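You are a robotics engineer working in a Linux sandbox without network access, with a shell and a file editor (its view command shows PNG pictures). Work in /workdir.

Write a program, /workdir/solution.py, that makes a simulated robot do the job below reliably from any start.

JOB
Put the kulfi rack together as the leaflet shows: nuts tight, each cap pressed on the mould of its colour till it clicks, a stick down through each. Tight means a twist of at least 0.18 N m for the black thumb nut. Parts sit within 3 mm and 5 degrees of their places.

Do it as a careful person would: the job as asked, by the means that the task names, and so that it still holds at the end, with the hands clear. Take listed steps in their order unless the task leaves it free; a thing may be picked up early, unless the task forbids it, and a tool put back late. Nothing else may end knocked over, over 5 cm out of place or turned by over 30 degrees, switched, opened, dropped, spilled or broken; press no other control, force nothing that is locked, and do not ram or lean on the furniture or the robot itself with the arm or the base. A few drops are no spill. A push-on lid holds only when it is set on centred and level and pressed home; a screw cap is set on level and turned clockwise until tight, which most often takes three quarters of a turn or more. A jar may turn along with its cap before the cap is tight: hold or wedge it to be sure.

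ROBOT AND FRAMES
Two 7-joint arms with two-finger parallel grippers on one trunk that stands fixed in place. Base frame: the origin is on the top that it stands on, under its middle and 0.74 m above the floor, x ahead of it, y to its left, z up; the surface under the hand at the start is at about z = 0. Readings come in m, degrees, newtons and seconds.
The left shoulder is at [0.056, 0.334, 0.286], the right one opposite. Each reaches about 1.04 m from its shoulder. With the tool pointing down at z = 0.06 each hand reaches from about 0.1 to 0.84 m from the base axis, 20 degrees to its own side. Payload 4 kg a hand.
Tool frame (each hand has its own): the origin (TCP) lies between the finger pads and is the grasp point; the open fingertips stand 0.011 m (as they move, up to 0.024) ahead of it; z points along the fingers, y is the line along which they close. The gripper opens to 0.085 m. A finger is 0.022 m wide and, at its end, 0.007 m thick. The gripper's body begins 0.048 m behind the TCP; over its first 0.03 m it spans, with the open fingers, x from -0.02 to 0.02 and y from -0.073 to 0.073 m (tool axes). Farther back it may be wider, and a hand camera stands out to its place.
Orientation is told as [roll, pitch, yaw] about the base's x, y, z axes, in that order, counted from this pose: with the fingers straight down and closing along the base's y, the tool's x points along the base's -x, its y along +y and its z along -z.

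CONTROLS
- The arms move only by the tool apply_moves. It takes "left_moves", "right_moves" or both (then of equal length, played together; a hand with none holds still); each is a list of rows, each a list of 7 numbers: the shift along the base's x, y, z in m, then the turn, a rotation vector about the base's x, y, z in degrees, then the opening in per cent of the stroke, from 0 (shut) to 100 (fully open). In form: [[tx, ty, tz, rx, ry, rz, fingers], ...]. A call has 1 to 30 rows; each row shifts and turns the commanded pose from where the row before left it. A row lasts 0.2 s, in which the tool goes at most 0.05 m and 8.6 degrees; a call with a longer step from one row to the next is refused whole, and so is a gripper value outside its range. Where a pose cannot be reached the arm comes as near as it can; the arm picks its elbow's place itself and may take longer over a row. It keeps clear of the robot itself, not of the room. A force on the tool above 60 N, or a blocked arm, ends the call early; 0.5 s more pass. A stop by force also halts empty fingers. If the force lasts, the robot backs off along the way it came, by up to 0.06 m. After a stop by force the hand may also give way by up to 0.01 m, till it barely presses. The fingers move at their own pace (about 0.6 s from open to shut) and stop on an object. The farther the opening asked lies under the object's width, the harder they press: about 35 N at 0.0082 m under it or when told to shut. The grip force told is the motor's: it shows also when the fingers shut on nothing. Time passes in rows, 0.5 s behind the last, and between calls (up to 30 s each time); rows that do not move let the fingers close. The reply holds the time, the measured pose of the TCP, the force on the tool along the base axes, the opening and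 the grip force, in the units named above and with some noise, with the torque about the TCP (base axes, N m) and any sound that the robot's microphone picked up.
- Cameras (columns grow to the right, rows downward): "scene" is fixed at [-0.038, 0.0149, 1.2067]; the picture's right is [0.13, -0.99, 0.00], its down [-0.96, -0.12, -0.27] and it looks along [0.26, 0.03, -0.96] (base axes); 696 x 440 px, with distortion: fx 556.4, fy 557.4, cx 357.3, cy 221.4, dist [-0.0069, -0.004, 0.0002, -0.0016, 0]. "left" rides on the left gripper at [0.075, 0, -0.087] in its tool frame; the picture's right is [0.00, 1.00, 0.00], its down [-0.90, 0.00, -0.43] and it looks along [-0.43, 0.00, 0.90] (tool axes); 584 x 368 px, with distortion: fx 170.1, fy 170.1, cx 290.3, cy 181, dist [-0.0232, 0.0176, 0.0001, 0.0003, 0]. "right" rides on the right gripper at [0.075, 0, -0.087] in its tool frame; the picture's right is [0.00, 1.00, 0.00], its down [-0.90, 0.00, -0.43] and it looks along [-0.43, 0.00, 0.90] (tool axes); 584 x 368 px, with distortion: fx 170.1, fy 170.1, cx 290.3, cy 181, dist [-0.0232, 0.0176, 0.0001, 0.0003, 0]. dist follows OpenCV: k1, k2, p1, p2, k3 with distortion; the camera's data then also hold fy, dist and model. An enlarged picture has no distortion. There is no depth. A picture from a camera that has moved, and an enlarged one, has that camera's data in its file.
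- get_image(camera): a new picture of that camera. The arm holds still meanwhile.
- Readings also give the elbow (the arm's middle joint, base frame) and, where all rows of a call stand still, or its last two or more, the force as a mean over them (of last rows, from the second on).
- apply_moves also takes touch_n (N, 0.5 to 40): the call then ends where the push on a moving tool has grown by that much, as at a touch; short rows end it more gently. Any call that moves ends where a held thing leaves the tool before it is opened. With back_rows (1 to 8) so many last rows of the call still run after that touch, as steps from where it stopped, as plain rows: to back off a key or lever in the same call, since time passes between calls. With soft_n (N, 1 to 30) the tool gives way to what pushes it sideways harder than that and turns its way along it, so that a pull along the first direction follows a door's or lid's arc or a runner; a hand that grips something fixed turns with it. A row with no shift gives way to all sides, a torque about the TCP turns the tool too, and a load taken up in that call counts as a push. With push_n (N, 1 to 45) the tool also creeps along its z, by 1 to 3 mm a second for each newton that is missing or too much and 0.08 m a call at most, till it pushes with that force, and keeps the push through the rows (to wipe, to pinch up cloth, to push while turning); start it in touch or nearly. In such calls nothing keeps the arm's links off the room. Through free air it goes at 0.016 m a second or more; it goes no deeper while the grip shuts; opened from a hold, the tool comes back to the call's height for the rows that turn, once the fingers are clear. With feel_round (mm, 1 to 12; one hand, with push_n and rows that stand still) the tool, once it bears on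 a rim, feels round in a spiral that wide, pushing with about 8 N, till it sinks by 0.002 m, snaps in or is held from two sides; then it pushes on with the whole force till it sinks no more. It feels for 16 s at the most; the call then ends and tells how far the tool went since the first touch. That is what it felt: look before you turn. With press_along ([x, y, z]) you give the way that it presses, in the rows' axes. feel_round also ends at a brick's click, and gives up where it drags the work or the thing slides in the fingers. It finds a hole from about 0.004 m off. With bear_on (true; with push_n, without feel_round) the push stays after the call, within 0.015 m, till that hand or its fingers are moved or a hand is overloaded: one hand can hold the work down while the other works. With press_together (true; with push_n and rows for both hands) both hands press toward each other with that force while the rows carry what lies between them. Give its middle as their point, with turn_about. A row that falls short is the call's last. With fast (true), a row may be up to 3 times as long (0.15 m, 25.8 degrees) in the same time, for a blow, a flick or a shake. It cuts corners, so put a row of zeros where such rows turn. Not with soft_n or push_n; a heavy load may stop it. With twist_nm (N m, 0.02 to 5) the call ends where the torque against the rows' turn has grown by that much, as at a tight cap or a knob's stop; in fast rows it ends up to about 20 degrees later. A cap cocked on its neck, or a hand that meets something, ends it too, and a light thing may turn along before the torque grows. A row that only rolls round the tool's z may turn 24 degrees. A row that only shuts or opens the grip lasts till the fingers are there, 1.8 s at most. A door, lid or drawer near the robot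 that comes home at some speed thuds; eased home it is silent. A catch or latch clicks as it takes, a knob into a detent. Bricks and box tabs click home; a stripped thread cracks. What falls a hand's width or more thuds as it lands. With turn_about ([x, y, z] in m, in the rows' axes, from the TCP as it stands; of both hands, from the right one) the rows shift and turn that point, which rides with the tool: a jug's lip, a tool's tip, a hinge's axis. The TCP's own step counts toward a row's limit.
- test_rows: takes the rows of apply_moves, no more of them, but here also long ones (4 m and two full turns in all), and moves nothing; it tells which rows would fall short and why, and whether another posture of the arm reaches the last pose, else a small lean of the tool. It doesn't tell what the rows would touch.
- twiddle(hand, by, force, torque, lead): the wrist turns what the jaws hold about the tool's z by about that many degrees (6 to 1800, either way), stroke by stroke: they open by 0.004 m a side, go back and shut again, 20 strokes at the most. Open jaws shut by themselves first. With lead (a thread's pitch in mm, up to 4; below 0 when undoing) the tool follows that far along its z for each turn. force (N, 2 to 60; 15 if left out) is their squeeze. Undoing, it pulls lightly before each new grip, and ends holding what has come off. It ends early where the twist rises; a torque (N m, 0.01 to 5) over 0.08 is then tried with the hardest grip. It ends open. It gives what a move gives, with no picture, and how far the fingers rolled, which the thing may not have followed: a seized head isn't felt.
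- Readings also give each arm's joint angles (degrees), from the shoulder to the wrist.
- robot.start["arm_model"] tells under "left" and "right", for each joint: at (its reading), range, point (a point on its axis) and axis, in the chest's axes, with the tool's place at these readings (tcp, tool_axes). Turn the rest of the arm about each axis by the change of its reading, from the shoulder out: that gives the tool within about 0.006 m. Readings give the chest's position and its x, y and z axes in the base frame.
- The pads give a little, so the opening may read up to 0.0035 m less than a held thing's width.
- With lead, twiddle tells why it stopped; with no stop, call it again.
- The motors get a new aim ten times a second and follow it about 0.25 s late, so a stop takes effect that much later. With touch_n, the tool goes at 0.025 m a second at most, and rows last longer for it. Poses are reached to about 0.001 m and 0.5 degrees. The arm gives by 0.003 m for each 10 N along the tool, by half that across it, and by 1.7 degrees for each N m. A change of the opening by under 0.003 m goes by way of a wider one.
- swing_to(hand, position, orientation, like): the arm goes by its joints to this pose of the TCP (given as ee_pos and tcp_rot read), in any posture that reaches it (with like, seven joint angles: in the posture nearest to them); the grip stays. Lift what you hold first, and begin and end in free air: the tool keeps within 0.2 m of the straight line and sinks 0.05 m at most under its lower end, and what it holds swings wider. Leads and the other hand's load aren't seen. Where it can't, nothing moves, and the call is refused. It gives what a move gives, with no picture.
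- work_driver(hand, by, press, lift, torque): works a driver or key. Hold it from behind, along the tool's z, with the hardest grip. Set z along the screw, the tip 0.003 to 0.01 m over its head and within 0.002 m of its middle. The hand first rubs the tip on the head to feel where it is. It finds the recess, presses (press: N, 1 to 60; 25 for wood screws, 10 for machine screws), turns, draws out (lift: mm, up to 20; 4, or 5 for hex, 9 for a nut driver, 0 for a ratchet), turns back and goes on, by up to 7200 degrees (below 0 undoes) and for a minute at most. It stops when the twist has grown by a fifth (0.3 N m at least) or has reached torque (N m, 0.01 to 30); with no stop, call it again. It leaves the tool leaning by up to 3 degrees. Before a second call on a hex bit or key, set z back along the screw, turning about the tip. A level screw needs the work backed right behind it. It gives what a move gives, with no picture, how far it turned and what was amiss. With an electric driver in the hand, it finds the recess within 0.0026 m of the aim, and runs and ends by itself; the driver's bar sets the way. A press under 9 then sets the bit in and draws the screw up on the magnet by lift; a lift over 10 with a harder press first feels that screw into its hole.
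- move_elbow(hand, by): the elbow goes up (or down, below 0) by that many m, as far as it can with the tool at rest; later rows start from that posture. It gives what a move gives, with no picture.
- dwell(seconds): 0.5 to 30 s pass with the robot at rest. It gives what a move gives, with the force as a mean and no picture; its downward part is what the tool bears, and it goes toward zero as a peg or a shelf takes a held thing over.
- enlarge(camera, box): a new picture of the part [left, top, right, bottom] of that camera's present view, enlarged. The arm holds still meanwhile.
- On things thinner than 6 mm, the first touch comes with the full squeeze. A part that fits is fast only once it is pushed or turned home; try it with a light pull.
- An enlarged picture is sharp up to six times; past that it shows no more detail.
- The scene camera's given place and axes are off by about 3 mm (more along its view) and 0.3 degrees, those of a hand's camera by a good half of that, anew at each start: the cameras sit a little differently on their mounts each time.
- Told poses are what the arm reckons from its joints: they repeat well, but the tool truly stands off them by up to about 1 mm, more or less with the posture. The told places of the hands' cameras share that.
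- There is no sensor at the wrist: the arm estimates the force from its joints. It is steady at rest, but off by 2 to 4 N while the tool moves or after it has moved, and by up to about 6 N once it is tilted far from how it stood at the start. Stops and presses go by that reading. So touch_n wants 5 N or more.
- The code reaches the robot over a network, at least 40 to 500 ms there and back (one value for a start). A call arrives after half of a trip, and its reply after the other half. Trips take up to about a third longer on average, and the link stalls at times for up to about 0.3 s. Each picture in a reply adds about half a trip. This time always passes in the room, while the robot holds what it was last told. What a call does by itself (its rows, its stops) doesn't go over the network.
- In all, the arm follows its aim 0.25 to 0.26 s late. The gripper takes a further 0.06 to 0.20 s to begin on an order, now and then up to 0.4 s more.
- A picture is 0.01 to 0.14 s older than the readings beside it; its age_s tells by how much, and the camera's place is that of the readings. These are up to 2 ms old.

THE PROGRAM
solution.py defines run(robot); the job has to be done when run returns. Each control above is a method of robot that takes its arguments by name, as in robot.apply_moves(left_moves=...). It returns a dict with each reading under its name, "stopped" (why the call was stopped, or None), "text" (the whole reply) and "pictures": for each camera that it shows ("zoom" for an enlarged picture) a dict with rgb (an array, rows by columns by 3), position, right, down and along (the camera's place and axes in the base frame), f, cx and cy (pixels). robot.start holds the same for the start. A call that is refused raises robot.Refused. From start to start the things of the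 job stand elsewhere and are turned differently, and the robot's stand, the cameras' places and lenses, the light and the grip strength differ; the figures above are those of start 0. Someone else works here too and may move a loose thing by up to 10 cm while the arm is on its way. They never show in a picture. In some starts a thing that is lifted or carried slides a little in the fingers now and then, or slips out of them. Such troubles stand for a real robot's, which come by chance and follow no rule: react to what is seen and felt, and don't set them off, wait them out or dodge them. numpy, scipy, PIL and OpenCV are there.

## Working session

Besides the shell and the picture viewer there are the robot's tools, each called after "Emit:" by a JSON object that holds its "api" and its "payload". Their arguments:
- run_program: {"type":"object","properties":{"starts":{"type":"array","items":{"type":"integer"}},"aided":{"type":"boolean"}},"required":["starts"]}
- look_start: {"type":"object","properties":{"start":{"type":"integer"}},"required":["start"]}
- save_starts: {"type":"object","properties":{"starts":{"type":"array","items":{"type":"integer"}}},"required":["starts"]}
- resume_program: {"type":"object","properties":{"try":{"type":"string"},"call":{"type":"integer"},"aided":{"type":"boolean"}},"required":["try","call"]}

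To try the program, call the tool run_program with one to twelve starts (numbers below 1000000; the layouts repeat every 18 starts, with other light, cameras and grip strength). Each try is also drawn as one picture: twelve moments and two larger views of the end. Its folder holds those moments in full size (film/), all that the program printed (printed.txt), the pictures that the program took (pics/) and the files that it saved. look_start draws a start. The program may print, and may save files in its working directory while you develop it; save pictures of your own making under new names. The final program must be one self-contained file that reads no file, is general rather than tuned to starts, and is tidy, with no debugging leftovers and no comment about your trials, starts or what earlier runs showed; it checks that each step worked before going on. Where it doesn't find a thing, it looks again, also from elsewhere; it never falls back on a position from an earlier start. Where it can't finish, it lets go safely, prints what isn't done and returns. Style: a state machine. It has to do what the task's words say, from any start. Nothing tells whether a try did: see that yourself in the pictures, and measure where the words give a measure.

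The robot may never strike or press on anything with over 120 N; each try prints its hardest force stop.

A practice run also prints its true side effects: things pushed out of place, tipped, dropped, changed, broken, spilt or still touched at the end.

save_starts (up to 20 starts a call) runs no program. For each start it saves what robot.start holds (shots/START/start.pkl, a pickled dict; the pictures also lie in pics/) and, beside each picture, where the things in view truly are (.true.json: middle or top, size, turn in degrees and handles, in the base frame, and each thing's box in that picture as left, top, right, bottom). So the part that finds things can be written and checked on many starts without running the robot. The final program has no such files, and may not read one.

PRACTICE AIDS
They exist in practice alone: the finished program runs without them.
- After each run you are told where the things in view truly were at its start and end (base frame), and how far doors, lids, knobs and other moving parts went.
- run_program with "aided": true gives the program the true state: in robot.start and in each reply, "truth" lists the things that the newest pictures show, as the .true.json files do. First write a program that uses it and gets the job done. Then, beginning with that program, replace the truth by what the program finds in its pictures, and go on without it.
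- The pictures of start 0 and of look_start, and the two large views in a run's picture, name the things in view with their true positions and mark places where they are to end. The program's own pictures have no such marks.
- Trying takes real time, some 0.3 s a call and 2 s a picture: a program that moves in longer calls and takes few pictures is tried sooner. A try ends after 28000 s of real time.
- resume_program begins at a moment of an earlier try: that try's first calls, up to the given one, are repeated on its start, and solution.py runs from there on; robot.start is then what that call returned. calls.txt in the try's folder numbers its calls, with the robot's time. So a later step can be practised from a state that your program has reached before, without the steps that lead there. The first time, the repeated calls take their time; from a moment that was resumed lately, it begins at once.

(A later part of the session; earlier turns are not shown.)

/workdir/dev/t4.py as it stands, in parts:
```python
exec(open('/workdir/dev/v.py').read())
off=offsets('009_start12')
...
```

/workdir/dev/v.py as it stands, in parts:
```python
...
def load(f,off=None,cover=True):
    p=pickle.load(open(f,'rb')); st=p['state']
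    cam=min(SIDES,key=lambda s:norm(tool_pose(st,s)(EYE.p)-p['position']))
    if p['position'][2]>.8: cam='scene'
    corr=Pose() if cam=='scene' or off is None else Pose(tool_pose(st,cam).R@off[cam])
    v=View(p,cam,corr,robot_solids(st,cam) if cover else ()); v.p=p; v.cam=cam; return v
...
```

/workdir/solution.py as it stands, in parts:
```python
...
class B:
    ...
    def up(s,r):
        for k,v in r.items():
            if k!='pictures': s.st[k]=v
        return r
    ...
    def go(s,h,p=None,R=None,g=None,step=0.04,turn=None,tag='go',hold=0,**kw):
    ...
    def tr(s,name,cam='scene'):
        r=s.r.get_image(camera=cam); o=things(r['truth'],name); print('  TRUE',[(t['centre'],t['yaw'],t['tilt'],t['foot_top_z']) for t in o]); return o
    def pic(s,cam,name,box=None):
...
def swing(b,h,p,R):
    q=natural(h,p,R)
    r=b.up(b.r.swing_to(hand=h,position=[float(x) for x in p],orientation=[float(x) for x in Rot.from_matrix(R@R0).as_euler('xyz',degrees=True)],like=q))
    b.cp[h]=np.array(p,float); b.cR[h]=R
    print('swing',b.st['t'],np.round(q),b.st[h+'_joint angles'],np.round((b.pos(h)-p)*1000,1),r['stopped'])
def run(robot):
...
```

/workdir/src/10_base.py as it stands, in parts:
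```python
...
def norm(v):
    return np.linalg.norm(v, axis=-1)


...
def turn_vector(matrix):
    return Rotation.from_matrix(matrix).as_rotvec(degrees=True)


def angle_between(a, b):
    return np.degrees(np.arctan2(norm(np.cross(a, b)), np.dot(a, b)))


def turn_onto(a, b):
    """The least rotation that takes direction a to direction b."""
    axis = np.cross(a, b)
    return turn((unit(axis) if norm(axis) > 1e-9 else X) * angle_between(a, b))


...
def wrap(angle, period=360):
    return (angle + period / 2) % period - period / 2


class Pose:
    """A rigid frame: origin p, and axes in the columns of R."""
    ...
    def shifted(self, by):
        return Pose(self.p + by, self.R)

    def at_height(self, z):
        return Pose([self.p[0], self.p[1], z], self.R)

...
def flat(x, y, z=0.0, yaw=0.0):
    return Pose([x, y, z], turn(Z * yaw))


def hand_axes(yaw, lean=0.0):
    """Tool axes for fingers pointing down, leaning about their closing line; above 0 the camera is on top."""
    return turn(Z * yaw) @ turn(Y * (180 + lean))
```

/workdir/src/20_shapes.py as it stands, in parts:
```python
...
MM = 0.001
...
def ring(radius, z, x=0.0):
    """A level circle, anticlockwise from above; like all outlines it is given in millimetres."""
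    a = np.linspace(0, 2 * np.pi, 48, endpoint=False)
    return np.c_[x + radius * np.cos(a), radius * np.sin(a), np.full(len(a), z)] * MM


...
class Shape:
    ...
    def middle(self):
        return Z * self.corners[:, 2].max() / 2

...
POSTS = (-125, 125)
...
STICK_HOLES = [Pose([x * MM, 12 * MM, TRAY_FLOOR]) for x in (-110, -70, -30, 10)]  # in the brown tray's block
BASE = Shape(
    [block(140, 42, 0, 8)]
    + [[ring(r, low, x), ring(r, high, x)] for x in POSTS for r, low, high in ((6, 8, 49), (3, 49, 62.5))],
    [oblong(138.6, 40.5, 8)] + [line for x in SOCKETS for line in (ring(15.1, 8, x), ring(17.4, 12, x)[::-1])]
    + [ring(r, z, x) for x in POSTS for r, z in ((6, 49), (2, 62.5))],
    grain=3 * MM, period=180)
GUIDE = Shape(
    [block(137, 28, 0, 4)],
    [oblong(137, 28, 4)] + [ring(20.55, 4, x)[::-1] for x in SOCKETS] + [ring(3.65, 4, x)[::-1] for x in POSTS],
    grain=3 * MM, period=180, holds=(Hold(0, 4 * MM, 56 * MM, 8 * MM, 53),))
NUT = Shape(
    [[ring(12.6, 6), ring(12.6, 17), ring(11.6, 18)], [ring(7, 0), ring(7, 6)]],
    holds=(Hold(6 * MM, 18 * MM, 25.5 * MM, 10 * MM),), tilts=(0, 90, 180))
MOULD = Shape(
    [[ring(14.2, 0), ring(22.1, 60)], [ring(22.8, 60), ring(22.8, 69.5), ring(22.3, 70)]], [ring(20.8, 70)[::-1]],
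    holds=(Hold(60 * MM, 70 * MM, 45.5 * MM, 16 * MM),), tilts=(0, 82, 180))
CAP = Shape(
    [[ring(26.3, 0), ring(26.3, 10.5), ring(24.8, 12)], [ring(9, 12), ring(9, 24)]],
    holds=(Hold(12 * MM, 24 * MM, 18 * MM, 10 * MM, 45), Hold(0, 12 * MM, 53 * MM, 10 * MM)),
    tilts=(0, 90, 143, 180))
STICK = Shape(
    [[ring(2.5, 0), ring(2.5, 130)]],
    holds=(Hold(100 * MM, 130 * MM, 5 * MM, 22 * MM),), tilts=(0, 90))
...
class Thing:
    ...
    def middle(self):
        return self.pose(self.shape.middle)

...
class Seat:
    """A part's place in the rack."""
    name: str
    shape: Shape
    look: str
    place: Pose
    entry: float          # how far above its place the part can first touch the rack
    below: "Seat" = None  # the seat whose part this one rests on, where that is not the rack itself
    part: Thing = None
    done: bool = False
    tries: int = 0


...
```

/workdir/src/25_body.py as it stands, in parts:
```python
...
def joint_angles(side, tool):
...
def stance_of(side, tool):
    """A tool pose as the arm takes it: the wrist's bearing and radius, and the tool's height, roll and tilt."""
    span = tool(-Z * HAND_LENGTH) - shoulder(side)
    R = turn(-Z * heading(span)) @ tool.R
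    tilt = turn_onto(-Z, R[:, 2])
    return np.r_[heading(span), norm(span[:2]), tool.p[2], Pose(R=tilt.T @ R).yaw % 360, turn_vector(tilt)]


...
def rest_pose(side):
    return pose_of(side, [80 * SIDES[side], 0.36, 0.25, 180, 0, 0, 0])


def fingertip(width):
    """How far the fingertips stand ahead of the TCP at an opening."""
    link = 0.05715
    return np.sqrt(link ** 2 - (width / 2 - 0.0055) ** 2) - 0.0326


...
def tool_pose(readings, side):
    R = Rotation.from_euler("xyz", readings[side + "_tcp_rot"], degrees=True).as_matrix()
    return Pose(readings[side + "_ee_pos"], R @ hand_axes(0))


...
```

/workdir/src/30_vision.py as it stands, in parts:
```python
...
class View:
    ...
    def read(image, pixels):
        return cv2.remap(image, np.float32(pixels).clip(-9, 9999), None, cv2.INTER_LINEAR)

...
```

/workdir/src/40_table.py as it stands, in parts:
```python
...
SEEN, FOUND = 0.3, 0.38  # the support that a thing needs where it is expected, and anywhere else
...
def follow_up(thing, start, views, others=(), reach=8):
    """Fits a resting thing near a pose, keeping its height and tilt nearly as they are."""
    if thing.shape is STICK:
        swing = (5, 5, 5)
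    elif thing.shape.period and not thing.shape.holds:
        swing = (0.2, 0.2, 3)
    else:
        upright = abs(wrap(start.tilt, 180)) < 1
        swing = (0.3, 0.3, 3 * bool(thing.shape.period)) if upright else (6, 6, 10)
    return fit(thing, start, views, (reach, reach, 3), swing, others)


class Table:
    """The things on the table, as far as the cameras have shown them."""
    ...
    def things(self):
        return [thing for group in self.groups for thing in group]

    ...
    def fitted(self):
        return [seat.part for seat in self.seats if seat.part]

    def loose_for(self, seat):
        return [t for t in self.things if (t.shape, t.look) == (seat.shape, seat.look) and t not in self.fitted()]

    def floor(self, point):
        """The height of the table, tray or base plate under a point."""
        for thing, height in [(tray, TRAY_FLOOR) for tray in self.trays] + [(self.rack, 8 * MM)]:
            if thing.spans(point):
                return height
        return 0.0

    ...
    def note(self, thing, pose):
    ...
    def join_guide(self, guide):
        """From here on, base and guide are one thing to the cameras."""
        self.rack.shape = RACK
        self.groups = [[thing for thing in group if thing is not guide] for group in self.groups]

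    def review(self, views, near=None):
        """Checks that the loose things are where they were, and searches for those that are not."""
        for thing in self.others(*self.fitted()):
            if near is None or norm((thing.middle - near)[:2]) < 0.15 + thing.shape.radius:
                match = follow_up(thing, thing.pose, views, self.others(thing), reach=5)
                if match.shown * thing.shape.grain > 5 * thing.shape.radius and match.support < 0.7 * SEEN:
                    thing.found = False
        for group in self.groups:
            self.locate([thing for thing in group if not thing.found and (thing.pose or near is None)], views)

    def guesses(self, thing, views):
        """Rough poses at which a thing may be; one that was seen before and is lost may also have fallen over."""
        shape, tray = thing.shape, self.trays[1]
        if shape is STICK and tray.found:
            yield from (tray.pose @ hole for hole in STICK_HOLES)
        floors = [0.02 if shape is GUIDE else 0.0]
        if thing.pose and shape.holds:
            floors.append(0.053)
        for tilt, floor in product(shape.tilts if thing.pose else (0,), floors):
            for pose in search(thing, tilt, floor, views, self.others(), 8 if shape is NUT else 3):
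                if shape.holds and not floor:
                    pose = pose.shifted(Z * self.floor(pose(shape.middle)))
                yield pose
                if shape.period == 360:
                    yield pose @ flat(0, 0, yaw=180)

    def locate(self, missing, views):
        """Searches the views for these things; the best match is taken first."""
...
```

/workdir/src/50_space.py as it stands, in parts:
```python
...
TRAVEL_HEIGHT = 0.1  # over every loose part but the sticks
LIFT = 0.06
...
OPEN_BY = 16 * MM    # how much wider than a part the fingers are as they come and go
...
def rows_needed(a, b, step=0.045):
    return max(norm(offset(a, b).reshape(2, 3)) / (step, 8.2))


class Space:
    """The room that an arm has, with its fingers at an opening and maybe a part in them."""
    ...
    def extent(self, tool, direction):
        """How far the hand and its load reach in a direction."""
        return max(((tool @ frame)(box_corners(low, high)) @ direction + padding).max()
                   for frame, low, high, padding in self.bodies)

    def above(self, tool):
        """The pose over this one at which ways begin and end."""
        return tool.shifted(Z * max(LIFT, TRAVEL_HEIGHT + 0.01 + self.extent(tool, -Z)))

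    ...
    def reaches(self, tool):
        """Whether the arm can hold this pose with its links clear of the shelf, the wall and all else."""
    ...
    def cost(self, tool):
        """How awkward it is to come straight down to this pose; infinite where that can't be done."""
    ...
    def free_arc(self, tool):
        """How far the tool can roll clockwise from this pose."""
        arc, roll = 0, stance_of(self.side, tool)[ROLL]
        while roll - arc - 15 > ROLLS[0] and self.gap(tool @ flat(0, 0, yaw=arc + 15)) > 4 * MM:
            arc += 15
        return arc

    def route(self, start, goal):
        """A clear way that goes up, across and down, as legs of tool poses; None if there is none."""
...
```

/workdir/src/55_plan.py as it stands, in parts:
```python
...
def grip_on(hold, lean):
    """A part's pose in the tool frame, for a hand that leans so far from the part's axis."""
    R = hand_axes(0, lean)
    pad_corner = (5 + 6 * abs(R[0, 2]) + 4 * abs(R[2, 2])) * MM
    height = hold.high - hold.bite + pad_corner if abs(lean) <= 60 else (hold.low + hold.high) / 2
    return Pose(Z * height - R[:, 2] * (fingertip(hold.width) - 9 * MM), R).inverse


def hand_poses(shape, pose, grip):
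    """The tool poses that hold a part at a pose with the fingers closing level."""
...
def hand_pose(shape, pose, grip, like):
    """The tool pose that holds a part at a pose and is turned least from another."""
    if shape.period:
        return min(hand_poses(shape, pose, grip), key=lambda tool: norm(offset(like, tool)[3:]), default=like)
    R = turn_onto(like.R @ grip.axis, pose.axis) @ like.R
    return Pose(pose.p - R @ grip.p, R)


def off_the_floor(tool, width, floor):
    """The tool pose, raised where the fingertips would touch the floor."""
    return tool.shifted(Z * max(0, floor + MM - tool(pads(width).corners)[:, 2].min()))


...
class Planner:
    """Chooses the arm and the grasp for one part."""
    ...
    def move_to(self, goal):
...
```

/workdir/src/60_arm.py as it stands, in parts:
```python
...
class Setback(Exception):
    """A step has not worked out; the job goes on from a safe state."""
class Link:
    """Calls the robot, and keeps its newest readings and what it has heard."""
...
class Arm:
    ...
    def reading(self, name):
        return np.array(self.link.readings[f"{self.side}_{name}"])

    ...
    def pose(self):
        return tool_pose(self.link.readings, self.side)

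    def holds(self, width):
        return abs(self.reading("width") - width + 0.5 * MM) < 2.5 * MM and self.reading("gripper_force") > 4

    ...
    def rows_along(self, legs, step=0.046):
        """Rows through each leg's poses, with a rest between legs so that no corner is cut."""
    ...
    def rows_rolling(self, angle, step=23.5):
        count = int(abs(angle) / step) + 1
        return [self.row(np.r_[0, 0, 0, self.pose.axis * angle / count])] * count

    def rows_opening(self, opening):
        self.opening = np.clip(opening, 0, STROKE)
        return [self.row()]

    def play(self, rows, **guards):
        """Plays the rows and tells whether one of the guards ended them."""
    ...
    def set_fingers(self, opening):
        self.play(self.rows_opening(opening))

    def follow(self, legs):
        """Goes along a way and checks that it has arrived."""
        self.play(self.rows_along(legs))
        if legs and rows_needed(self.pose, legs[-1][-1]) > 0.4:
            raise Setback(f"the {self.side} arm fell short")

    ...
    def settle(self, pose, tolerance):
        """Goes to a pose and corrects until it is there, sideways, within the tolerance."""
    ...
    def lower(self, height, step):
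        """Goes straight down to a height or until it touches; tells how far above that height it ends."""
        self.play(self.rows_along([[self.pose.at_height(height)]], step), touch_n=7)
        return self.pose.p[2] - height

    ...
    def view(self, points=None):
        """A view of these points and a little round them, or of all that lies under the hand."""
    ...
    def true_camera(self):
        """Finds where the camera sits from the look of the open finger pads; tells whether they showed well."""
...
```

```bash
cd /workdir; cat > src/70_job.py <<'E'


# ----------------------------------------------------------------------------------------------- the job

MOST_TRIES, MOST_SURVEYS, MOST_SETBACKS = 8, 3, 60
FIRM, LIGHT = 8 * MM, 3.5 * MM  # how far under a part's width the fingers are told to close
PITCH, THREAD = 1 * MM, 6 * MM  # of the studs: a nut starts this far above its place
TIGHT = 0.25                    # N m
# Where a hand looks over its side of the table: x, y and yaw as for the left one. The second round is from elsewhere.
STATIONS = ([(0.3, y, 90) for y in (0.58, 0.39, 0.2, 0.01)],
            [(0.1, 0.62, 270), (0.33, 0.66, 270), (0.33, 0.42, 270), (0.33, 0.18, 270), (0.18, 0.1, 200)])


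class Step(Enum):
    PREPARE = auto()
    SURVEY = auto()
    CHOOSE = auto()
    REACH = auto()
    GRASP = auto()
    CARRY = auto()
    AIM = auto()
    INSERT = auto()
    SCREW = auto()
    PRESS = auto()
    SET_DOWN = auto()
    RELEASE = auto()
    VERIFY = auto()
    RECOVER = auto()
    FINISH = auto()
    DONE = auto()


class Job:
    """A state machine: each step is a method that does its part, checks it, and names the next step."""

    def __init__(self, robot):
        self.link = Link(robot)
        self.arms = {side: Arm(self.link, side) for side in SIDES}
        self.table = Table()
        self.seat = self.move = None  # the seat that is being filled, and the move that is under way
        self.laden = False
        self.shunned = []             # tool poses at which this seat's moves went wrong
        self.surveys = self.setbacks = 0

    def run(self):
        step = Step.PREPARE
        while step is not Step.DONE:
            try:
                step = getattr(self, step.name.lower())()
            except Setback as setback:
                print(f"{step.name.lower()}: {setback}")
                self.setbacks += 1
                step = Step.RECOVER if self.setbacks < MOST_SETBACKS else Step.FINISH

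    # ------------------------------------------------------------------------------ moving and looking

    @property
    def arm(self):
        return self.arms[self.move.side]

    def space(self, arm):
        if self.laden and arm is self.arm:
            part = self.move.part
            return Space(self.table, arm.side, self.move.hold.width, [part], (part.shape, self.move.grip))
        return Space(self.table, arm.side, arm.opening)

    def travel(self, arm, goal):
        legs = self.space(arm).route(arm.pose, goal)
        if legs is None:
            raise Setback(f"the {arm.side} arm has no clear way")
        arm.follow(legs)

    def rise(self, arm):
        """Lifts the hand straight up, out from among the things."""
        arm.go(self.space(arm).above(arm.pose))

    def park(self, arm):
        if rows_needed(arm.pose, rest_pose(arm.side)) > 1:
            self.travel(arm, rest_pose(arm.side))
        if not arm.elbow_is_up:
            arm.swing(rest_pose(arm.side))

    def hand_for(self, pose, like):
        return hand_pose(self.move.part.shape, pose, self.move.grip, like)

    @property
    def target(self):
        """The tool pose that has the held part where it is to go."""
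        return self.hand_for(self.move.spot or self.table.goal(self.seat), self.move.place)

    def check_grip(self):
        if not self.arm.holds(self.move.hold.width):
            raise Setback(f"the {self.seat.name} is not in the fingers")

    def sight(self, thing, views, name, start=None):
        if not self.table.track(thing, views, start or thing.pose):
            raise Setback(f"the {name} is not where it was expected")

    def sight_part(self):
        """Looks closely at the part to be taken, and brings the grasp up to date."""
        move, part = self.move, self.move.part
        self.sight(part, [self.arm.view(part.pose(part.shape.corners))], self.seat.name)
        move.pick = off_the_floor(self.hand_for(part.pose, move.pick), move.hold.width, self.table.floor(part.pose.p))

    def sight_load(self, view):
        """Measures how the part lies in the fingers."""
        self.check_grip()
        move, tool = self.move, self.arm.pose
        between_pads = tool @ Pose(Z * (fingertip(move.hold.width) - 5 * MM))
        match = likelier(*(fit(move.part, tool @ move.grip, [view], shift, swing, frame=between_pads)
                           for shift, swing in (((4, 0.6, 1), (0.5, 3, 0.5)), ((12, 1, 14), (1, 25, 1)))))
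        if match.support > SEEN:
            move.grip = tool.inverse @ match.pose
        move.part.pose = tool @ move.grip

    def sight_seat(self):
        """Looks at the held part, the rack and whatever the part is to rest on."""
        seat, corners = self.seat, self.seat.shape.corners
        mouth = self.table.goal(seat).shifted(Z * seat.entry)(ring(28, 0))
        close = self.arm.view(np.vstack([(self.arm.pose @ self.move.grip)(corners), mouth]))
        self.sight_load(close)
        self.sight(self.table.rack, [close, self.arm.view()], "rack")
        if seat.below:
            self.sight(seat.below.part, [close], seat.below.name)

    # ------------------------------------------------------------------------------------------- steps

    def prepare(self):
        """Draws both hands back from under the shelf to their resting places, and trues their cameras."""
        for arm in sorted(self.arms.values(), key=lambda arm: -abs(arm.pose.p[1])):
            start = arm.pose
            arm.go(Pose([min(start.p[0], 0.3), start.p[1], 0.22], start.R))
            arm.swing(rest_pose(arm.side))
            arm.true_camera()
        return Step.SURVEY

    def survey(self):
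        """Looks over the whole table with both hands."""
        if self.surveys == MOST_SURVEYS:
            return Step.FINISH
        stations = STATIONS[self.surveys % 2]
        self.surveys += 1
        views = []
        for arm in sorted(self.arms.values(), key=lambda arm: abs(arm.pose.p[1])):
            arm.opening = STROKE
            for x, y, yaw in stations:
                station = Pose([x, y * SIDES[arm.side], 0.25], hand_axes(yaw * SIDES[arm.side]))
                legs = self.space(arm).route(arm.pose, station)
                if legs is not None:
                    arm.follow(legs)
                    views.append(arm.view())
            self.park(arm)
        self.table.review(views)
        return Step.CHOOSE

    def choose(self):
        """Takes the next seat in the leaflet's order, and plans the move of a part to it."""
        seat = next((seat for seat in self.table.seats if not seat.part), None)
        if seat is not self.seat:
            self.seat, self.shunned, self.surveys = seat, [], int(self.seat is None)
        if not seat or seat.tries >= MOST_TRIES:
            return Step.FINISH
        parts = [part for part in self.table.loose_for(seat) if part.found]
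        if not (parts and self.table.rack.found):
            return Step.SURVEY
        goal = self.table.goal(seat)
        for part in sorted(parts, key=lambda part: norm(part.pose.p - goal.p)):
            move = Planner(self.table, part, self.shunned).move_to(goal)
            if move:
                self.move = move
                seat.tries += 1
                return Step.REACH
        return Step.SURVEY

    def reach(self):
        """Brings the open fingers down round the part, looking twice on the way."""
        move, arm = self.move, self.arm
        for other in self.arms.values():
            if other is not arm or not other.elbow_is_up:
                self.park(other)
        arm.opening = move.hold.width + OPEN_BY
        self.travel(arm, self.space(arm).above(move.pick))
        if self.table.review([arm.view()], near=move.pick.p):
            raise Setback("things have been moved")
        self.sight_part()
        arm.go(move.pick.shifted(Z * (move.hold.bite + 15 * MM)))
        self.sight_part()
        arm.settle(move.pick.shifted(Z * (move.hold.bite + 5 * MM)), MM)
        if arm.lower(move.pick.p[2], 4 * MM) > 3 * MM and arm.lower(move.pick.p[2], 2 * MM) > 3 * MM:
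            raise Setback(f"the fingers met something over the {self.seat.name}")
        arm.settle(move.pick, 0.6 * MM)
        return Step.GRASP

    def grasp(self):
        """Closes the fingers and lifts the part, unless it sits on its seat already and only wants fastening."""
        move, arm, seat = self.move, self.arm, self.seat
        arm.set_fingers(move.hold.width - FIRM)
        self.check_grip()
        self.laden = True
        move.grip = arm.pose.inverse @ move.pick @ move.grip
        move.grip.p[1] = 0
        off_seat = move.part.pose.p - self.table.goal(seat).p
        if seat.shape in FASTENINGS and norm(off_seat[:2]) < 3 * MM and off_seat[2] < 5 * MM:
            return FASTENINGS[seat.shape]
        arm.play(arm.rows_along([[arm.pose.shifted(Z * 12 * MM)], [self.space(arm).above(move.pick)]]))
        return Step.CARRY

    def carry(self):
        """Brings the part over the place where it is to go."""
        self.check_grip()
        self.travel(self.arm, self.space(self.arm).above(self.target, self.seat.entry))
        self.check_grip()
        return Step.SET_DOWN if self.move.spot else Step.AIM

    def aim(self):
        """Measures the part and its seat with the same camera, from near by."""
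        arm, seat = self.arm, self.seat
        if seat.shape is GUIDE:
            # The guide hides the base from the camera, so the hand steps aside to look.
            space = self.space(arm)
            asides = [arm.pose @ Pose(Y * by * sign) for by in (0.09, 0.06) for sign in (1, -1)]
            self.travel(arm, next((pose for pose in asides if space.route(arm.pose, pose)), arm.pose))
            self.sight_seat()
            self.travel(arm, self.space(arm).above(self.target, seat.entry))
            self.sight_load(arm.view((arm.pose @ self.move.grip)(GUIDE.corners)))
        else:
            self.sight_seat()
            arm.go(self.target.shifted(Z * (seat.entry + 18 * MM)))
            self.sight_seat()
        return Step.INSERT

    def insert(self):
        """Lowers the part into its seat, feeling round for the opening if it stops short."""
        arm, seat, target = self.arm, self.seat, self.target
        self.link.heard = ""
        arm.settle(target.shifted(Z * (seat.entry + 3 * MM)), 0.35 * MM if seat.shape in (GUIDE, NUT) else 0.6 * MM)
        self.check_grip()
        home = target.p[2] + THREAD * (seat.shape is NUT)
        allowed = 5 * MM if seat.shape is CAP else 2 * MM
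        if seat.entry > 0.02:
            arm.lower(home + 6 * MM, 4.5 * MM)
        for spiral in (0, 0, 3):
            if spiral:
                arm.play([arm.row()] * 2, push_n=8, feel_round=spiral, press_along=[0, 0, -1])
            arm.lower(home - 2.5 * MM, 1.5 * MM)
            if arm.pose.p[2] - home < allowed:
                return FASTENINGS.get(seat.shape, Step.RELEASE)
        raise Setback(f"the {self.seat.name} does not go down into its seat")

    def screw(self):
        """Turns the nut down stroke by stroke until the twist is felt twice in a firm grip."""
        arm, move, place = self.arm, self.move, self.arm.pose
        self.laden = False
        top = stance_of(arm.side, move.place)[ROLL]
        arc = Space(self.table, arm.side, move.hold.width + OPEN_BY, [move.part]).free_arc(move.place)
        lowest = min(place.p[2], max(place.p[2] - THREAD, self.target.p[2] - MM))
        turned = stance_of(arm.side, place)[ROLL] - top + arc
        arm.play(arm.rows_rolling(turned, 10), push_n=5, twist_nm=2 * TIGHT)
        felt = 0
        while turned < 1.7 * 360 * THREAD / PITCH:
            firm = felt or turned > 0.8 * 360 * (place.p[2] - lowest) / PITCH
            centre = place.at_height(max(lowest, place.p[2] - (turned + arc / 2) / 360 * PITCH))
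            arm.play(arm.rows_opening(move.hold.width + 10 * MM)
                     + arm.rows_rolling(stance_of(arm.side, arm.pose)[ROLL] - top))
            level_hand = np.r_[centre.p - arm.pose.p, turn_vector(turn_onto(arm.pose.axis, -Z))]
            arm.play([arm.row(level_hand)] + arm.rows_opening(move.hold.width - (FIRM if firm else LIGHT)))
            self.check_grip()
            stopped = arm.play(arm.rows_rolling(arc, 9.6 if firm else 23.5), twist_nm=TIGHT)
            stroke = top - stance_of(arm.side, arm.pose)[ROLL]
            turned += stroke
            if stopped and firm:
                arm.play(arm.rows_rolling(12, 4.5), twist_nm=2 * TIGHT)
                if felt and stroke < 60:
                    return Step.RELEASE
            felt = stopped
        raise Setback(f"the {self.seat.name} does not come tight")

    def press(self):
        """Presses the cap on, harder each time, until it clicks."""
        for force in (12, 20, 30, 40):
            self.arm.play([self.arm.row()] * 3, push_n=force, press_along=[0, 0, -1])
            if "snap" in self.link.heard or "click" in self.link.heard:
                return Step.RELEASE
        self.laden = False
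        raise Setback(f"the {self.seat.name} has not clicked")

    def set_down(self):
        """Stands the part on a free spot of the table."""
        arm, part = self.arm, self.move.part
        self.sight_load(arm.view((arm.pose @ self.move.grip)(part.shape.corners)))
        arm.go(self.target.shifted(Z * 15 * MM))
        if arm.lower(self.target.p[2] - MM, 2 * MM) > 5 * MM:
            raise Setback("the spot on the table is not free")
        return Step.RELEASE

    def release(self):
        """Opens the fingers and lifts them clear."""
        arm, move = self.arm, self.move
        move.part.pose = arm.pose @ move.grip
        self.laden = False
        arm.set_fingers(move.hold.width + OPEN_BY)
        self.rise(arm)
        return Step.CHOOSE if move.spot else Step.VERIFY

    def verify(self):
        """Looks whether the part sits in its place."""
        table, seat, part = self.table, self.seat, self.move.part
        views = [self.arm.view(table.goal(seat)(part.shape.corners)), self.arm.view()]
        if seat.shape is not GUIDE:
            self.sight(table.rack, views, "rack")
        goal = table.goal(seat)
        self.sight(part, views[:1], seat.name, goal)
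        if not sits(part, goal):
            raise Setback(f"the {seat.name} does not sit in its place")
        seat.part = part
        if seat.shape is GUIDE:
            table.join_guide(part)
        return Step.CHOOSE

    def recover(self):
        """Lifts the hand clear. A part that is still held is tried again; otherwise the hand looks round."""
        if not self.move:
            return Step.SURVEY
        arm, move = self.arm, self.move
        self.laden = self.laden and arm.holds(move.hold.width)
        if not self.laden:
            arm.set_fingers(min(STROKE, max(move.hold.width, arm.reading("width")) + OPEN_BY))
        self.rise(arm)
        self.table.review([arm.view()], near=arm.pose.p, held=move.part if self.laden else None)
        if not self.laden:
            return Step.CHOOSE
        self.seat.tries += 1
        return Step.CARRY if self.seat.tries < MOST_TRIES else Step.FINISH

    def finish(self):
        """Puts down what is still held, takes the hands away and tells what is left undone."""
        for arm in self.arms.values():
            try:
                self.park(arm)
            except Setback as setback:
                print(f"finish: {setback}")
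        undone = [seat.name for seat in self.table.seats if not seat.part]
        print("Not done: " + ", ".join(undone) if undone else "The kulfi rack is put together.")
        return Step.DONE


FASTENINGS = {NUT: Step.SCREW, CAP: Step.PRESS}


def run(robot):
    Job(robot).run()
E
python - <<'E'
def sub(f,a,b):
    s=open(f).read(); assert a in s,(f,a); open(f,'w').write(s.replace(a,b))
sub('/workdir/src/20_shapes.py','''    part: Thing = None
    done: bool = False
''','''    part: Thing = None    # the part that has been seen to sit here
''')
sub('/workdir/src/50_space.py','''    def above(self, tool):
        """The pose over this one at which ways begin and end."""
        return tool.shifted(Z * max(LIFT, TRAVEL_HEIGHT + 0.01 + self.extent(tool, -Z)))''','''    def above(self, tool, entry=0.0):
        """The pose over this one at which ways begin and end."""
        return tool.shifted(Z * max(LIFT, entry + 0.025, TRAVEL_HEIGHT + self.extent(tool, -Z)))''')
f='/workdir/src/40_table.py'
sub(f,'''    return fit(thing, start, views, (reach, reach, 3), swing, others)
''','''    return fit(thing, start, views, (reach, reach, 3 if thing.shape.period else 1), swing, others)


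def likelier(expected, free):
    """The match that keeps to what was expected, unless the freer one is clearly better."""
    return free if free.support > expected.support + 0.06 else expected


def sits(part, goal):
    """Whether a part is in its place, all along its length."""
    ends = np.array([X * x * MM for x in POSTS]) if part.shape is GUIDE else part.shape.middle[None]
    misses = norm(part.pose(ends)[:, None] - goal(ends)).min(axis=1)
    return misses.max() < 3 * MM and angle_between(part.pose.axis, goal.axis) < 5
''')
s=open(f).read()
i=s.index('    def review'); j=s.index('    def guesses')
s=s[:i]+'''    def track(self, thing, views, start):
        """Measures a thing that should be near a pose, and tells whether it is."""
        others = self.others(thing)
        match = follow_up(thing, start, views, others)
        if thing.shape.holds:
            swing = (1, 4, 4) if thing.shape.period else (12, 12, 12)
            match = likelier(match, fit(thing, start, views, (10, 10, 10), swing, others))
        thing.found = match.support > SEEN
        if thing.found:
            self.note(thing, match.pose)
        return thing.found

    def review(self, views, near=None, held=None):
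        """Checks that the loose things are where they were, searches for the missing, and tells if any had gone."""
        gone = False
        for thing in self.others(held, *self.fitted()):
            if near is None or norm((thing.middle - near)[:2]) < 0.15 + thing.shape.radius:
                match = follow_up(thing, thing.pose, views, self.others(thing), reach=6)
                if match.shown * thing.shape.grain > 5 * thing.shape.radius and match.support < 0.7 * SEEN:
                    thing.found, gone = False, True
        for group in self.groups:
            self.locate([thing for thing in group if not thing.found and (thing.pose or near is None)], views)
        return gone

'''+s[j:]
open(f,'w').write(s)
E
cat > dev/devmain.py <<'E'


# ======================================================================================= DEV WRAPPER
import pickle, time, traceback, base64, zlib, io
np.set_printoptions(precision=1, suppress=True, linewidth=200)
NM = {v: k for k, v in list(globals().items()) if isinstance(v, Shape)}
_LOG = None
def log(*a):
    global _LOG
    if _LOG is None: _LOG = open('log.txt', 'w')
    print(*a, file=_LOG, flush=True)
_print = print
def fp(p): return f"{np.round(p.p*1000,1)} yaw {p.yaw:.1f} tilt {p.tilt:.1f}"
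class _P(pickle.Pickler):
    def persistent_id(s, o):
        if isinstance(o, Shape): return NM[o]
        if isinstance(o, type) and globals().get(o.__name__) is o: return o.__name__
class _U(pickle.Unpickler):
    def persistent_load(s, n): return globals()[n]
def dump_state(job):
    f = io.BytesIO(); d = {k: v for k, v in job.__dict__.items() if k not in ('link', 'arms')}
    _P(f).dump((d, {s: {k: v for k, v in a.__dict__.items() if k not in ('link', 'lens')} for s, a in job.arms.items()})); return zlib.compress(f.getvalue())
def load_state(job, b):
    d, arms = _U(io.BytesIO(zlib.decompress(b))).load(); job.__dict__.update(d)
    for s in arms: job.arms[s].__dict__.update(arms[s])
class Rec:
    def __init__(s, robot):
        s.r = robot; s.start = robot.start; s.Refused = robot.Refused; s.n = 0; s.f = open('rec.pkl', 'wb'); s.truth = None; s.t = 0
        s.put('start', {}, robot.start)
    def put(s, name, kw, r):
        r = dict(r); r['pictures'] = {c: {k: v for k, v in p.items() if k != 'rgb'} for c, p in r.get('pictures', {}).items()}
        pickle.dump((s.n, name, kw, r), s.f); s.f.flush()
    def __getattr__(s, name):
        def f(**kw):
            s.n += 1
            try: r = getattr(s.r, name)(**kw)
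            except s.Refused as e:
                s.put(name, kw, {'refused': str(e)}); raise
            s.put(name, kw, r); s.t = r.get('t', s.t)
            if r.get('truth'): s.truth = r['truth']
            g = {k: v for k, v in kw.items() if not k.endswith('_moves')}
            if name != 'enlarge' and (r.get('stopped') or r.get('heard') or g):
                h = kw.get('hand') or ('left' if 'left_moves' in kw else 'right')
                log(f"    #{s.n} {name} {g if name=='apply_moves' else ''} -> {fp(tool_pose(r,h))} F {r[h+'_contact_force']} w {r[h+'_width']} g {r[h+'_gripper_force']} q3 {r[h+'_joint angles'][2]} heard {r.get('heard')} stop {(r.get('stopped') or '')[:150]}")
            return r
        return f
REC = None
def vs_truth(thing, pose):
    if not (REC and REC.truth): return ''
    T = REC.truth['things'] if isinstance(REC.truth, dict) else REC.truth
    m = pose(thing.shape.middle); t = min(T, key=lambda t: norm(m - t['centre']))
    return f"| {t['name']} err {np.round((m - t['centre'])*1000,1)} tilt {t.get('tilt')}" if norm(m - t['centre']) < .03 else '| no truth near'
def _wrap(cls, name, after):
    old = getattr(cls, name)
    def f(self, *a, **k):
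        t0 = time.process_time(); r = old(self, *a, **k); after(self, r, time.process_time() - t0, *a, **k); return r
    setattr(cls, name, f)
_fit = fit; _quiet = [0]
def fit(thing, start, views, shift, swing, others=(), frame=None):
    m = _fit(thing, start, views, shift, swing, others, frame)
    if not _quiet[0]: log(f"      #{REC.n if REC else 0} fit {NM.get(thing.shape,'pads')} {thing.look} {shift} s {m.support:.2f} n {m.shown} d {np.round((m.pose(thing.shape.middle)-start(thing.shape.middle))*1000,1)} {fp(m.pose)} {vs_truth(thing, m.pose)}")
    return m
_review = Table.review
def review(self, views, *a, **k):
    before = {t: (t.found, t.pose) for t in self.things}; _quiet[0] += 1; t0 = time.process_time()
    try: r = _review(self, views, *a, **k)
    finally: _quiet[0] -= 1
    for t in self.things:
        if before[t] != (t.found, t.pose) or not t.found:
            _quiet[0] += 1; s = follow_up(t, t.pose, views, self.others(t)).support if t.found else 0; _quiet[0] -= 1
            log('    review', NM[t.shape], t.look, f"{fp(t.pose)} s {s:.2f}" if t.found else 'MISSING')
    log(f'    review took {time.process_time()-t0:.1f}')
    return r
Table.review = review
_wrap(Planner, 'move_to', lambda s, m, dt, *a: log(f"    plan {dt:.1f}s", m and f"{m.side} cost {m.cost:.1f} w {m.hold.width} pick {fp(m.pick)} place {fp(m.place)} spot {m.spot and fp(m.spot)}"))
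def _step(name):
    old = getattr(Job, name)
    def f(self):
        log(f"[{REC.t:.0f}s #{REC.n}] {name.upper()} {self.seat.name if self.seat else ''}")
        pickle.dump((REC.n, 'STATE', name, dump_state(self)), REC.f)
        if HOOK:
            r = HOOK(self, name)
            if r: return r
        try: return old(self)
        except Setback as e:
            log('  !! SETBACK', e, {s: a.reading('joint angles').tolist() for s, a in self.arms.items()}); _print(f'[{REC.t:.0f}s #{REC.n}]', end=' '); raise
    setattr(Job, name, f)
for _s in Step:
    if _s is not Step.DONE: _step(_s.name.lower())
HOOK = None; RESUME = None
def run(robot):
    global REC
    REC = Rec(robot)
    try:
        if RESUME:
            REC.start = dict(REC.start, pictures={s: dict(f=170.1, cx=290.3, cy=181., rgb=np.zeros((368, 584, 3))) for s in SIDES})
            job = Job(REC); load_state(job, base64.b64decode(RESUME[1])); job.prepare = lambda: Step[RESUME[0].upper()]
        else: job = Job(REC)
        job.run()
    except Exception:
        log(traceback.format_exc()); _print(traceback.format_exc()[-900:])
    _print('t', REC.t, 'calls', REC.n, 'cpu', round(time.process_time()))
E
cat > dev/build.sh <<'E'
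#!/bin/bash
# dev/build.sh            -> final program
# dev/build.sh dev [hook] -> with the logging wrapper and an optional hook file
cd /workdir
if [ -z "$1" ]; then cat src/*.py > solution.py; else shift; cat src/*.py dev/devmain.py "$@" > solution.py; fi
python -m py_compile solution.py && wc -l solution.py
E
chmod +x dev/build.sh
cat > dev/p1.py <<'E'
# offline planning on true layouts
exec(open('/workdir/dev/v.py').read())
import json
NM={v:k for k,v in globals().items() if isinstance(v,Shape)}
def truth(k):
    T={}
    for kk in (k,k+18):
      for f in glob.glob(f'/workdir/shots/{kk}/pics/*.true.json'):
        j=json.load(open(f)); j=j['things'] if isinstance(j,dict) else j
        for t in j:
            if kk==k or not any(t['name']==n and norm(np.subtract(c,t['centre']))<(.035 if 'stick' in n else .1 if 'nut' in n else 9) for n,c in T): T[t['name'],tuple(t['centre'])]=t
    return list(T.values())
def table_of(k):
    tb=Table()
    for t in truth(k):
        n=t['name']; sh=BASE if 'base' in n else GUIDE if 'guide' in n else NUT if 'nut' in n else STICK if 'stick' in n else CAP if 'cap' in n else MOULD if 'mould' in n else None
        th=[x for x in tb.things if x.shape is sh and not x.found and (sh not in(CAP,MOULD) or x.look in n)]
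        if th: tb.note(th[0],flat(*t['centre'][:2],t['foot_top_z'][0],t['yaw'] if sh.period else 0))
    g=tb.groups[1][1]
    if g.found:
        p=g.pose if abs(wrap(g.pose.yaw+90))<90 else g.pose@flat(0,0,yaw=180)
        tb.note(tb.trays[1],(p@Pose([0,.064,0])).at_height(0))
        for s,h in zip(tb.groups[-2],STICK_HOLES): tb.note(s,tb.trays[1].pose@h)
    r=tb.rack.pose.p
    tb.note(tb.groups[0][0],flat(max(.53,r[0]+.2),r[1]-.03,0,-90))
    return tb
if __name__=='__main__':
  for k in map(int,sys.argv[1:]):
    tb=table_of(k); out=[]; t0=time.time()
    for seat in tb.seats:
        goal=tb.goal(seat) if not seat.below or seat.below.part else tb.rack.pose@seat.place
        parts=sorted([p for p in tb.loose_for(seat) if p.found],key=lambda p:norm(p.pose.p-goal.p))
        if not parts: out.append('?'); continue
        part=parts[0]; s=NM[seat.shape][0]+':'
        for _ in range(2):
            m=Planner(tb,part,[]).move_to(goal)
            if not m: s+=f'NONE{part.pose.p[:2]}->{goal.p[:2]}'; break
            sp=Space(tb,m.side,m.hold.width+OPEN_BY)
            s+=f"{m.side[0]}{180-m.pick.tilt:.0f}/{m.cost:.0f}"+('' if sp.route(rest_pose(m.side),sp.above(m.pick)) is not None else 'NOWAY')
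            if seat.shape is NUT and not m.spot: s+=f"a{Space(tb,m.side,m.hold.width+OPEN_BY,[part]).free_arc(m.place)}"
            if not m.spot: break
            part.pose=m.spot; s+='>'
        out.append(s); part.pose=goal; seat.part=part
        if seat.shape is GUIDE: tb.join_guide(part)
    print(k,f'{time.time()-t0:.0f}s',' '.join(out),flush=True)
E
export OMP_NUM_THREADS=1 OPENBLAS_NUM_THREADS=1; timeout 500 python dev/p1.py 0 11
```

```text
0 32s G:NONE[ 0.275 -0.35 ]->[ 0.194 -0.028] N:r30/9>l0/3a270 N:r0/3a270 M:l0/0 M:r0/0 M:r0/0 M:l15/3 C:l15/4 C:r0/0 C:r0/0NOWAY C:r8/3NOWAY S:l0/0 S:r0/0 S:r0/0 S:r0/0
11 26s G:NONE[ 0.182 -0.453]->[ 0.284 -0.136] N:r8/5>l0/2a270 N:r38/9>l0/2a270 M:r8/2 M:r0/0 M:l15/5 M:l0/0 C:r0/0NOWAY C:r22/6NOWAY C:r0/0NOWAY C:l0/0 S:l7/2 S:r8/2 S:r0/1 S:r0/1
```

```bash
cd /workdir
export OMP_NUM_THREADS=1 OPENBLAS_NUM_THREADS=1; python - <<'E'
import sys; sys.argv=['x']
exec(open('/workdir/dev/p1.py').read())
for k in (0,11):
    tb=table_of(k); part=tb.groups[1][1]; hold=GUIDE.holds[0]; goal=tb.goal(tb.seats[0])
    sp=Space(tb,'right',hold.width+OPEN_BY,[part])
    for lean in (0,15,22.5,30,37.5,45,-15,-30,-37.5,-45):
        for nm,P in(('pick',part.pose),('place',goal)):
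          for t in hand_poses(GUIDE,P,grip_on(hold,lean)):
            if sp.reaches(t): print(k,nm,lean,stance_of('right',t)[:4].round(2),sp.reaches(t.shifted(Z*.06)),joint_angles('right',t)[4:].round(),round(sp.gap(t)*1e3,1),[round(sp.gap(t.shifted(Z*r))*1e3,1) for r in(.01,.035,.06)],round(sp.cost(t),1))
E
```

```text
0 place 0 [ 66.21   0.33   0.06 227.79] True [ 0. 26. 48.] 30.0 [np.float64(30.0), np.float64(30.0), np.float64(30.0)] 0.3
0 place 0 [66.21  0.33  0.06 47.79] True [  -0.   26. -132.] 30.0 [np.float64(30.0), np.float64(30.0), np.float64(30.0)] 0.9
0 place 15 [ 53.69   0.28   0.07 240.31] True [-52.  17. 110.] 30.0 [np.float64(30.0), np.float64(30.0), np.float64(30.0)] 1.9
0 place 15 [75.21  0.39  0.07 38.79] True [  14.   43. -152.] 30.0 [np.float64(30.0), np.float64(30.0), np.float64(30.0)] inf
0 place 22.5 [ 46.23   0.27   0.07 247.77] True [-80.  21. 145.] 30.0 [np.float64(30.0), np.float64(30.0), np.float64(30.0)] inf
0 place 22.5 [78.57  0.42  0.07 35.43] True [  16.   52. -157.] 30.0 [np.float64(30.0), np.float64(30.0), np.float64(30.0)] inf
0 pick 30 [-39.66   0.28   0.04 309.66] True [-46.  33. 174.] 0.7 [np.float64(0.7), np.float64(0.7), np.float64(4.3)] inf
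0 pick 37.5 [-44.74   0.3    0.04 314.74] True [-42.  40. 176.] 3.2 [np.float64(3.6), np.float64(4.7), np.float64(5.7)] inf
0 pick 37.5 [39.47  0.28  0.04 50.53] True [ 52.  37. 179.] 0.7 [np.float64(0.7), np.float64(0.7), np.float64(0.7)] inf
0 pick 45 [-48.68   0.33   0.04 318.68] True [-40.  47. 178.] 5.7 [np.float64(5.7), np.float64(5.7), np.float64(5.7)] inf
0 pick 45 [44.13  0.3   0.04 45.87] True [ 48.  43. 178.] 0.7 [np.float64(0.7), np.float64(0.7), np.float64(0.7)] inf
0 place -15 [ 75.21   0.39   0.07 218.79] True [14. 43. 28.] 30.0 [np.float64(30.0), np.float64(30.0), np.float64(30.0)] 1.8
0 place -15 [53.69  0.28  0.07 60.31] True [-52.  17. -70.] 30.0 [np.float64(30.0), np.float64(30.0), np.float64(30.0)] 2.3
0 pick -30 [-39.66   0.28   0.04 129.66] True [-46.  33.  -6.] 0.7 [np.float64(0.7), np.float64(0.7), np.float64(4.3)] inf
0 pick -37.5 [ 39.47   0.28   0.04 230.53] True [52. 37. -1.] 0.7 [np.float64(0.7), np.float64(0.7), np.float64(0.7)] inf
0 pick -37.5 [-44.74   0.3    0.04 134.74] True [-42.  40.  -4.] 3.2 [np.float64(3.6), np.float64(4.7), np.float64(5.7)] 7.2
0 pick -45 [ 44.13   0.3    0.04 225.87] True [48. 43. -2.] 0.7 [np.float64(0.7), np.float64(0.7), np.float64(0.7)] inf
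0 pick -45 [-48.68   0.33   0.04 138.68] True [-40.  47.  -2.] 5.7 [np.float64(5.7), np.float64(5.7), np.float64(5.7)] 6.9
11 place 0 [ 41.19   0.3    0.06 225.81] True [ 0. 22. 46.] 30.0 [np.float64(30.0), np.float64(30.0), np.float64(30.0)] 0.3
11 place 0 [41.19  0.3   0.06 45.81] True [  -0.   22. -134.] 30.0 [np.float64(30.0), np.float64(30.0), np.float64(30.0)] 0.9
11 place 15 [50.68  0.36  0.07 36.32] True [  14.   40. -155.] 30.0 [np.float64(30.0), np.float64(30.0), np.float64(30.0)] inf
11 pick 22.5 [-63.     0.27   0.04 334.  ] True [-20.  29. 174.] 0.7 [np.float64(0.7), np.float64(0.7), np.float64(2.7)] inf
11 place 22.5 [54.11  0.39  0.07 32.89] True [  16.   49. -160.] 30.0 [np.float64(30.0), np.float64(30.0), np.float64(30.0)] inf
11 pick 30 [-66.07   0.31   0.04 337.07] True [-18.  38. 175.] 0.7 [np.float64(0.7), np.float64(0.7), np.float64(4.3)] inf
11 place 30 [56.86  0.43  0.07 30.14] True [  17.   57. -163.] 30.0 [np.float64(30.0), np.float64(30.0), np.float64(30.0)] inf
11 pick 37.5 [-68.36   0.34   0.04 339.36] True [-17.  46. 175.] 3.2 [np.float64(3.6), np.float64(4.7), np.float64(5.7)] inf
11 place 37.5 [59.07  0.46  0.07 27.93] True [  18.   65. -165.] 30.0 [np.float64(30.0), np.float64(30.0), np.float64(30.0)] inf
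11 pick 45 [-70.08   0.37   0.04 341.08] True [-16.  54. 176.] 5.7 [np.float64(5.7), np.float64(5.7), np.float64(5.7)] inf
11 place 45 [60.81  0.48  0.06 26.19] True [  19.   73. -166.] 27.6 [np.float64(30.0), np.float64(30.0), np.float64(30.0)] inf
11 place -15 [ 50.68   0.36   0.07 216.32] True [14. 40. 25.] 30.0 [np.float64(30.0), np.float64(30.0), np.float64(30.0)] 1.7
11 pick -30 [-66.07   0.31   0.04 157.07] True [-18.  38.  -5.] 0.7 [np.float64(0.7), np.float64(0.7), np.float64(4.3)] inf
11 place -30 [ 56.86   0.43   0.07 210.14] True [17. 57. 17.] 16.2 [np.float64(26.0), np.float64(30.0), np.float64(30.0)] 3.2
11 pick -37.5 [-68.36   0.34   0.04 159.36] True [-17.  46.  -5.] 3.2 [np.float64(3.6), np.float64(4.7), np.float64(5.7)] 7.1
11 place -37.5 [ 59.07   0.46   0.07 207.93] True [18. 65. 15.] 2.7 [np.float64(10.6), np.float64(30.0), np.float64(30.0)] 3.9
11 pick -45 [-70.08   0.37   0.04 161.08] True [-16.  54.  -4.] 5.7 [np.float64(5.7), np.float64(5.7), np.float64(5.7)] 6.8
11 place -45 [ 60.81   0.48   0.06 206.19] True [19. 73. 14.] 0.0 [np.float64(0.0), np.float64(17.1), np.float64(30.0)] inf
```

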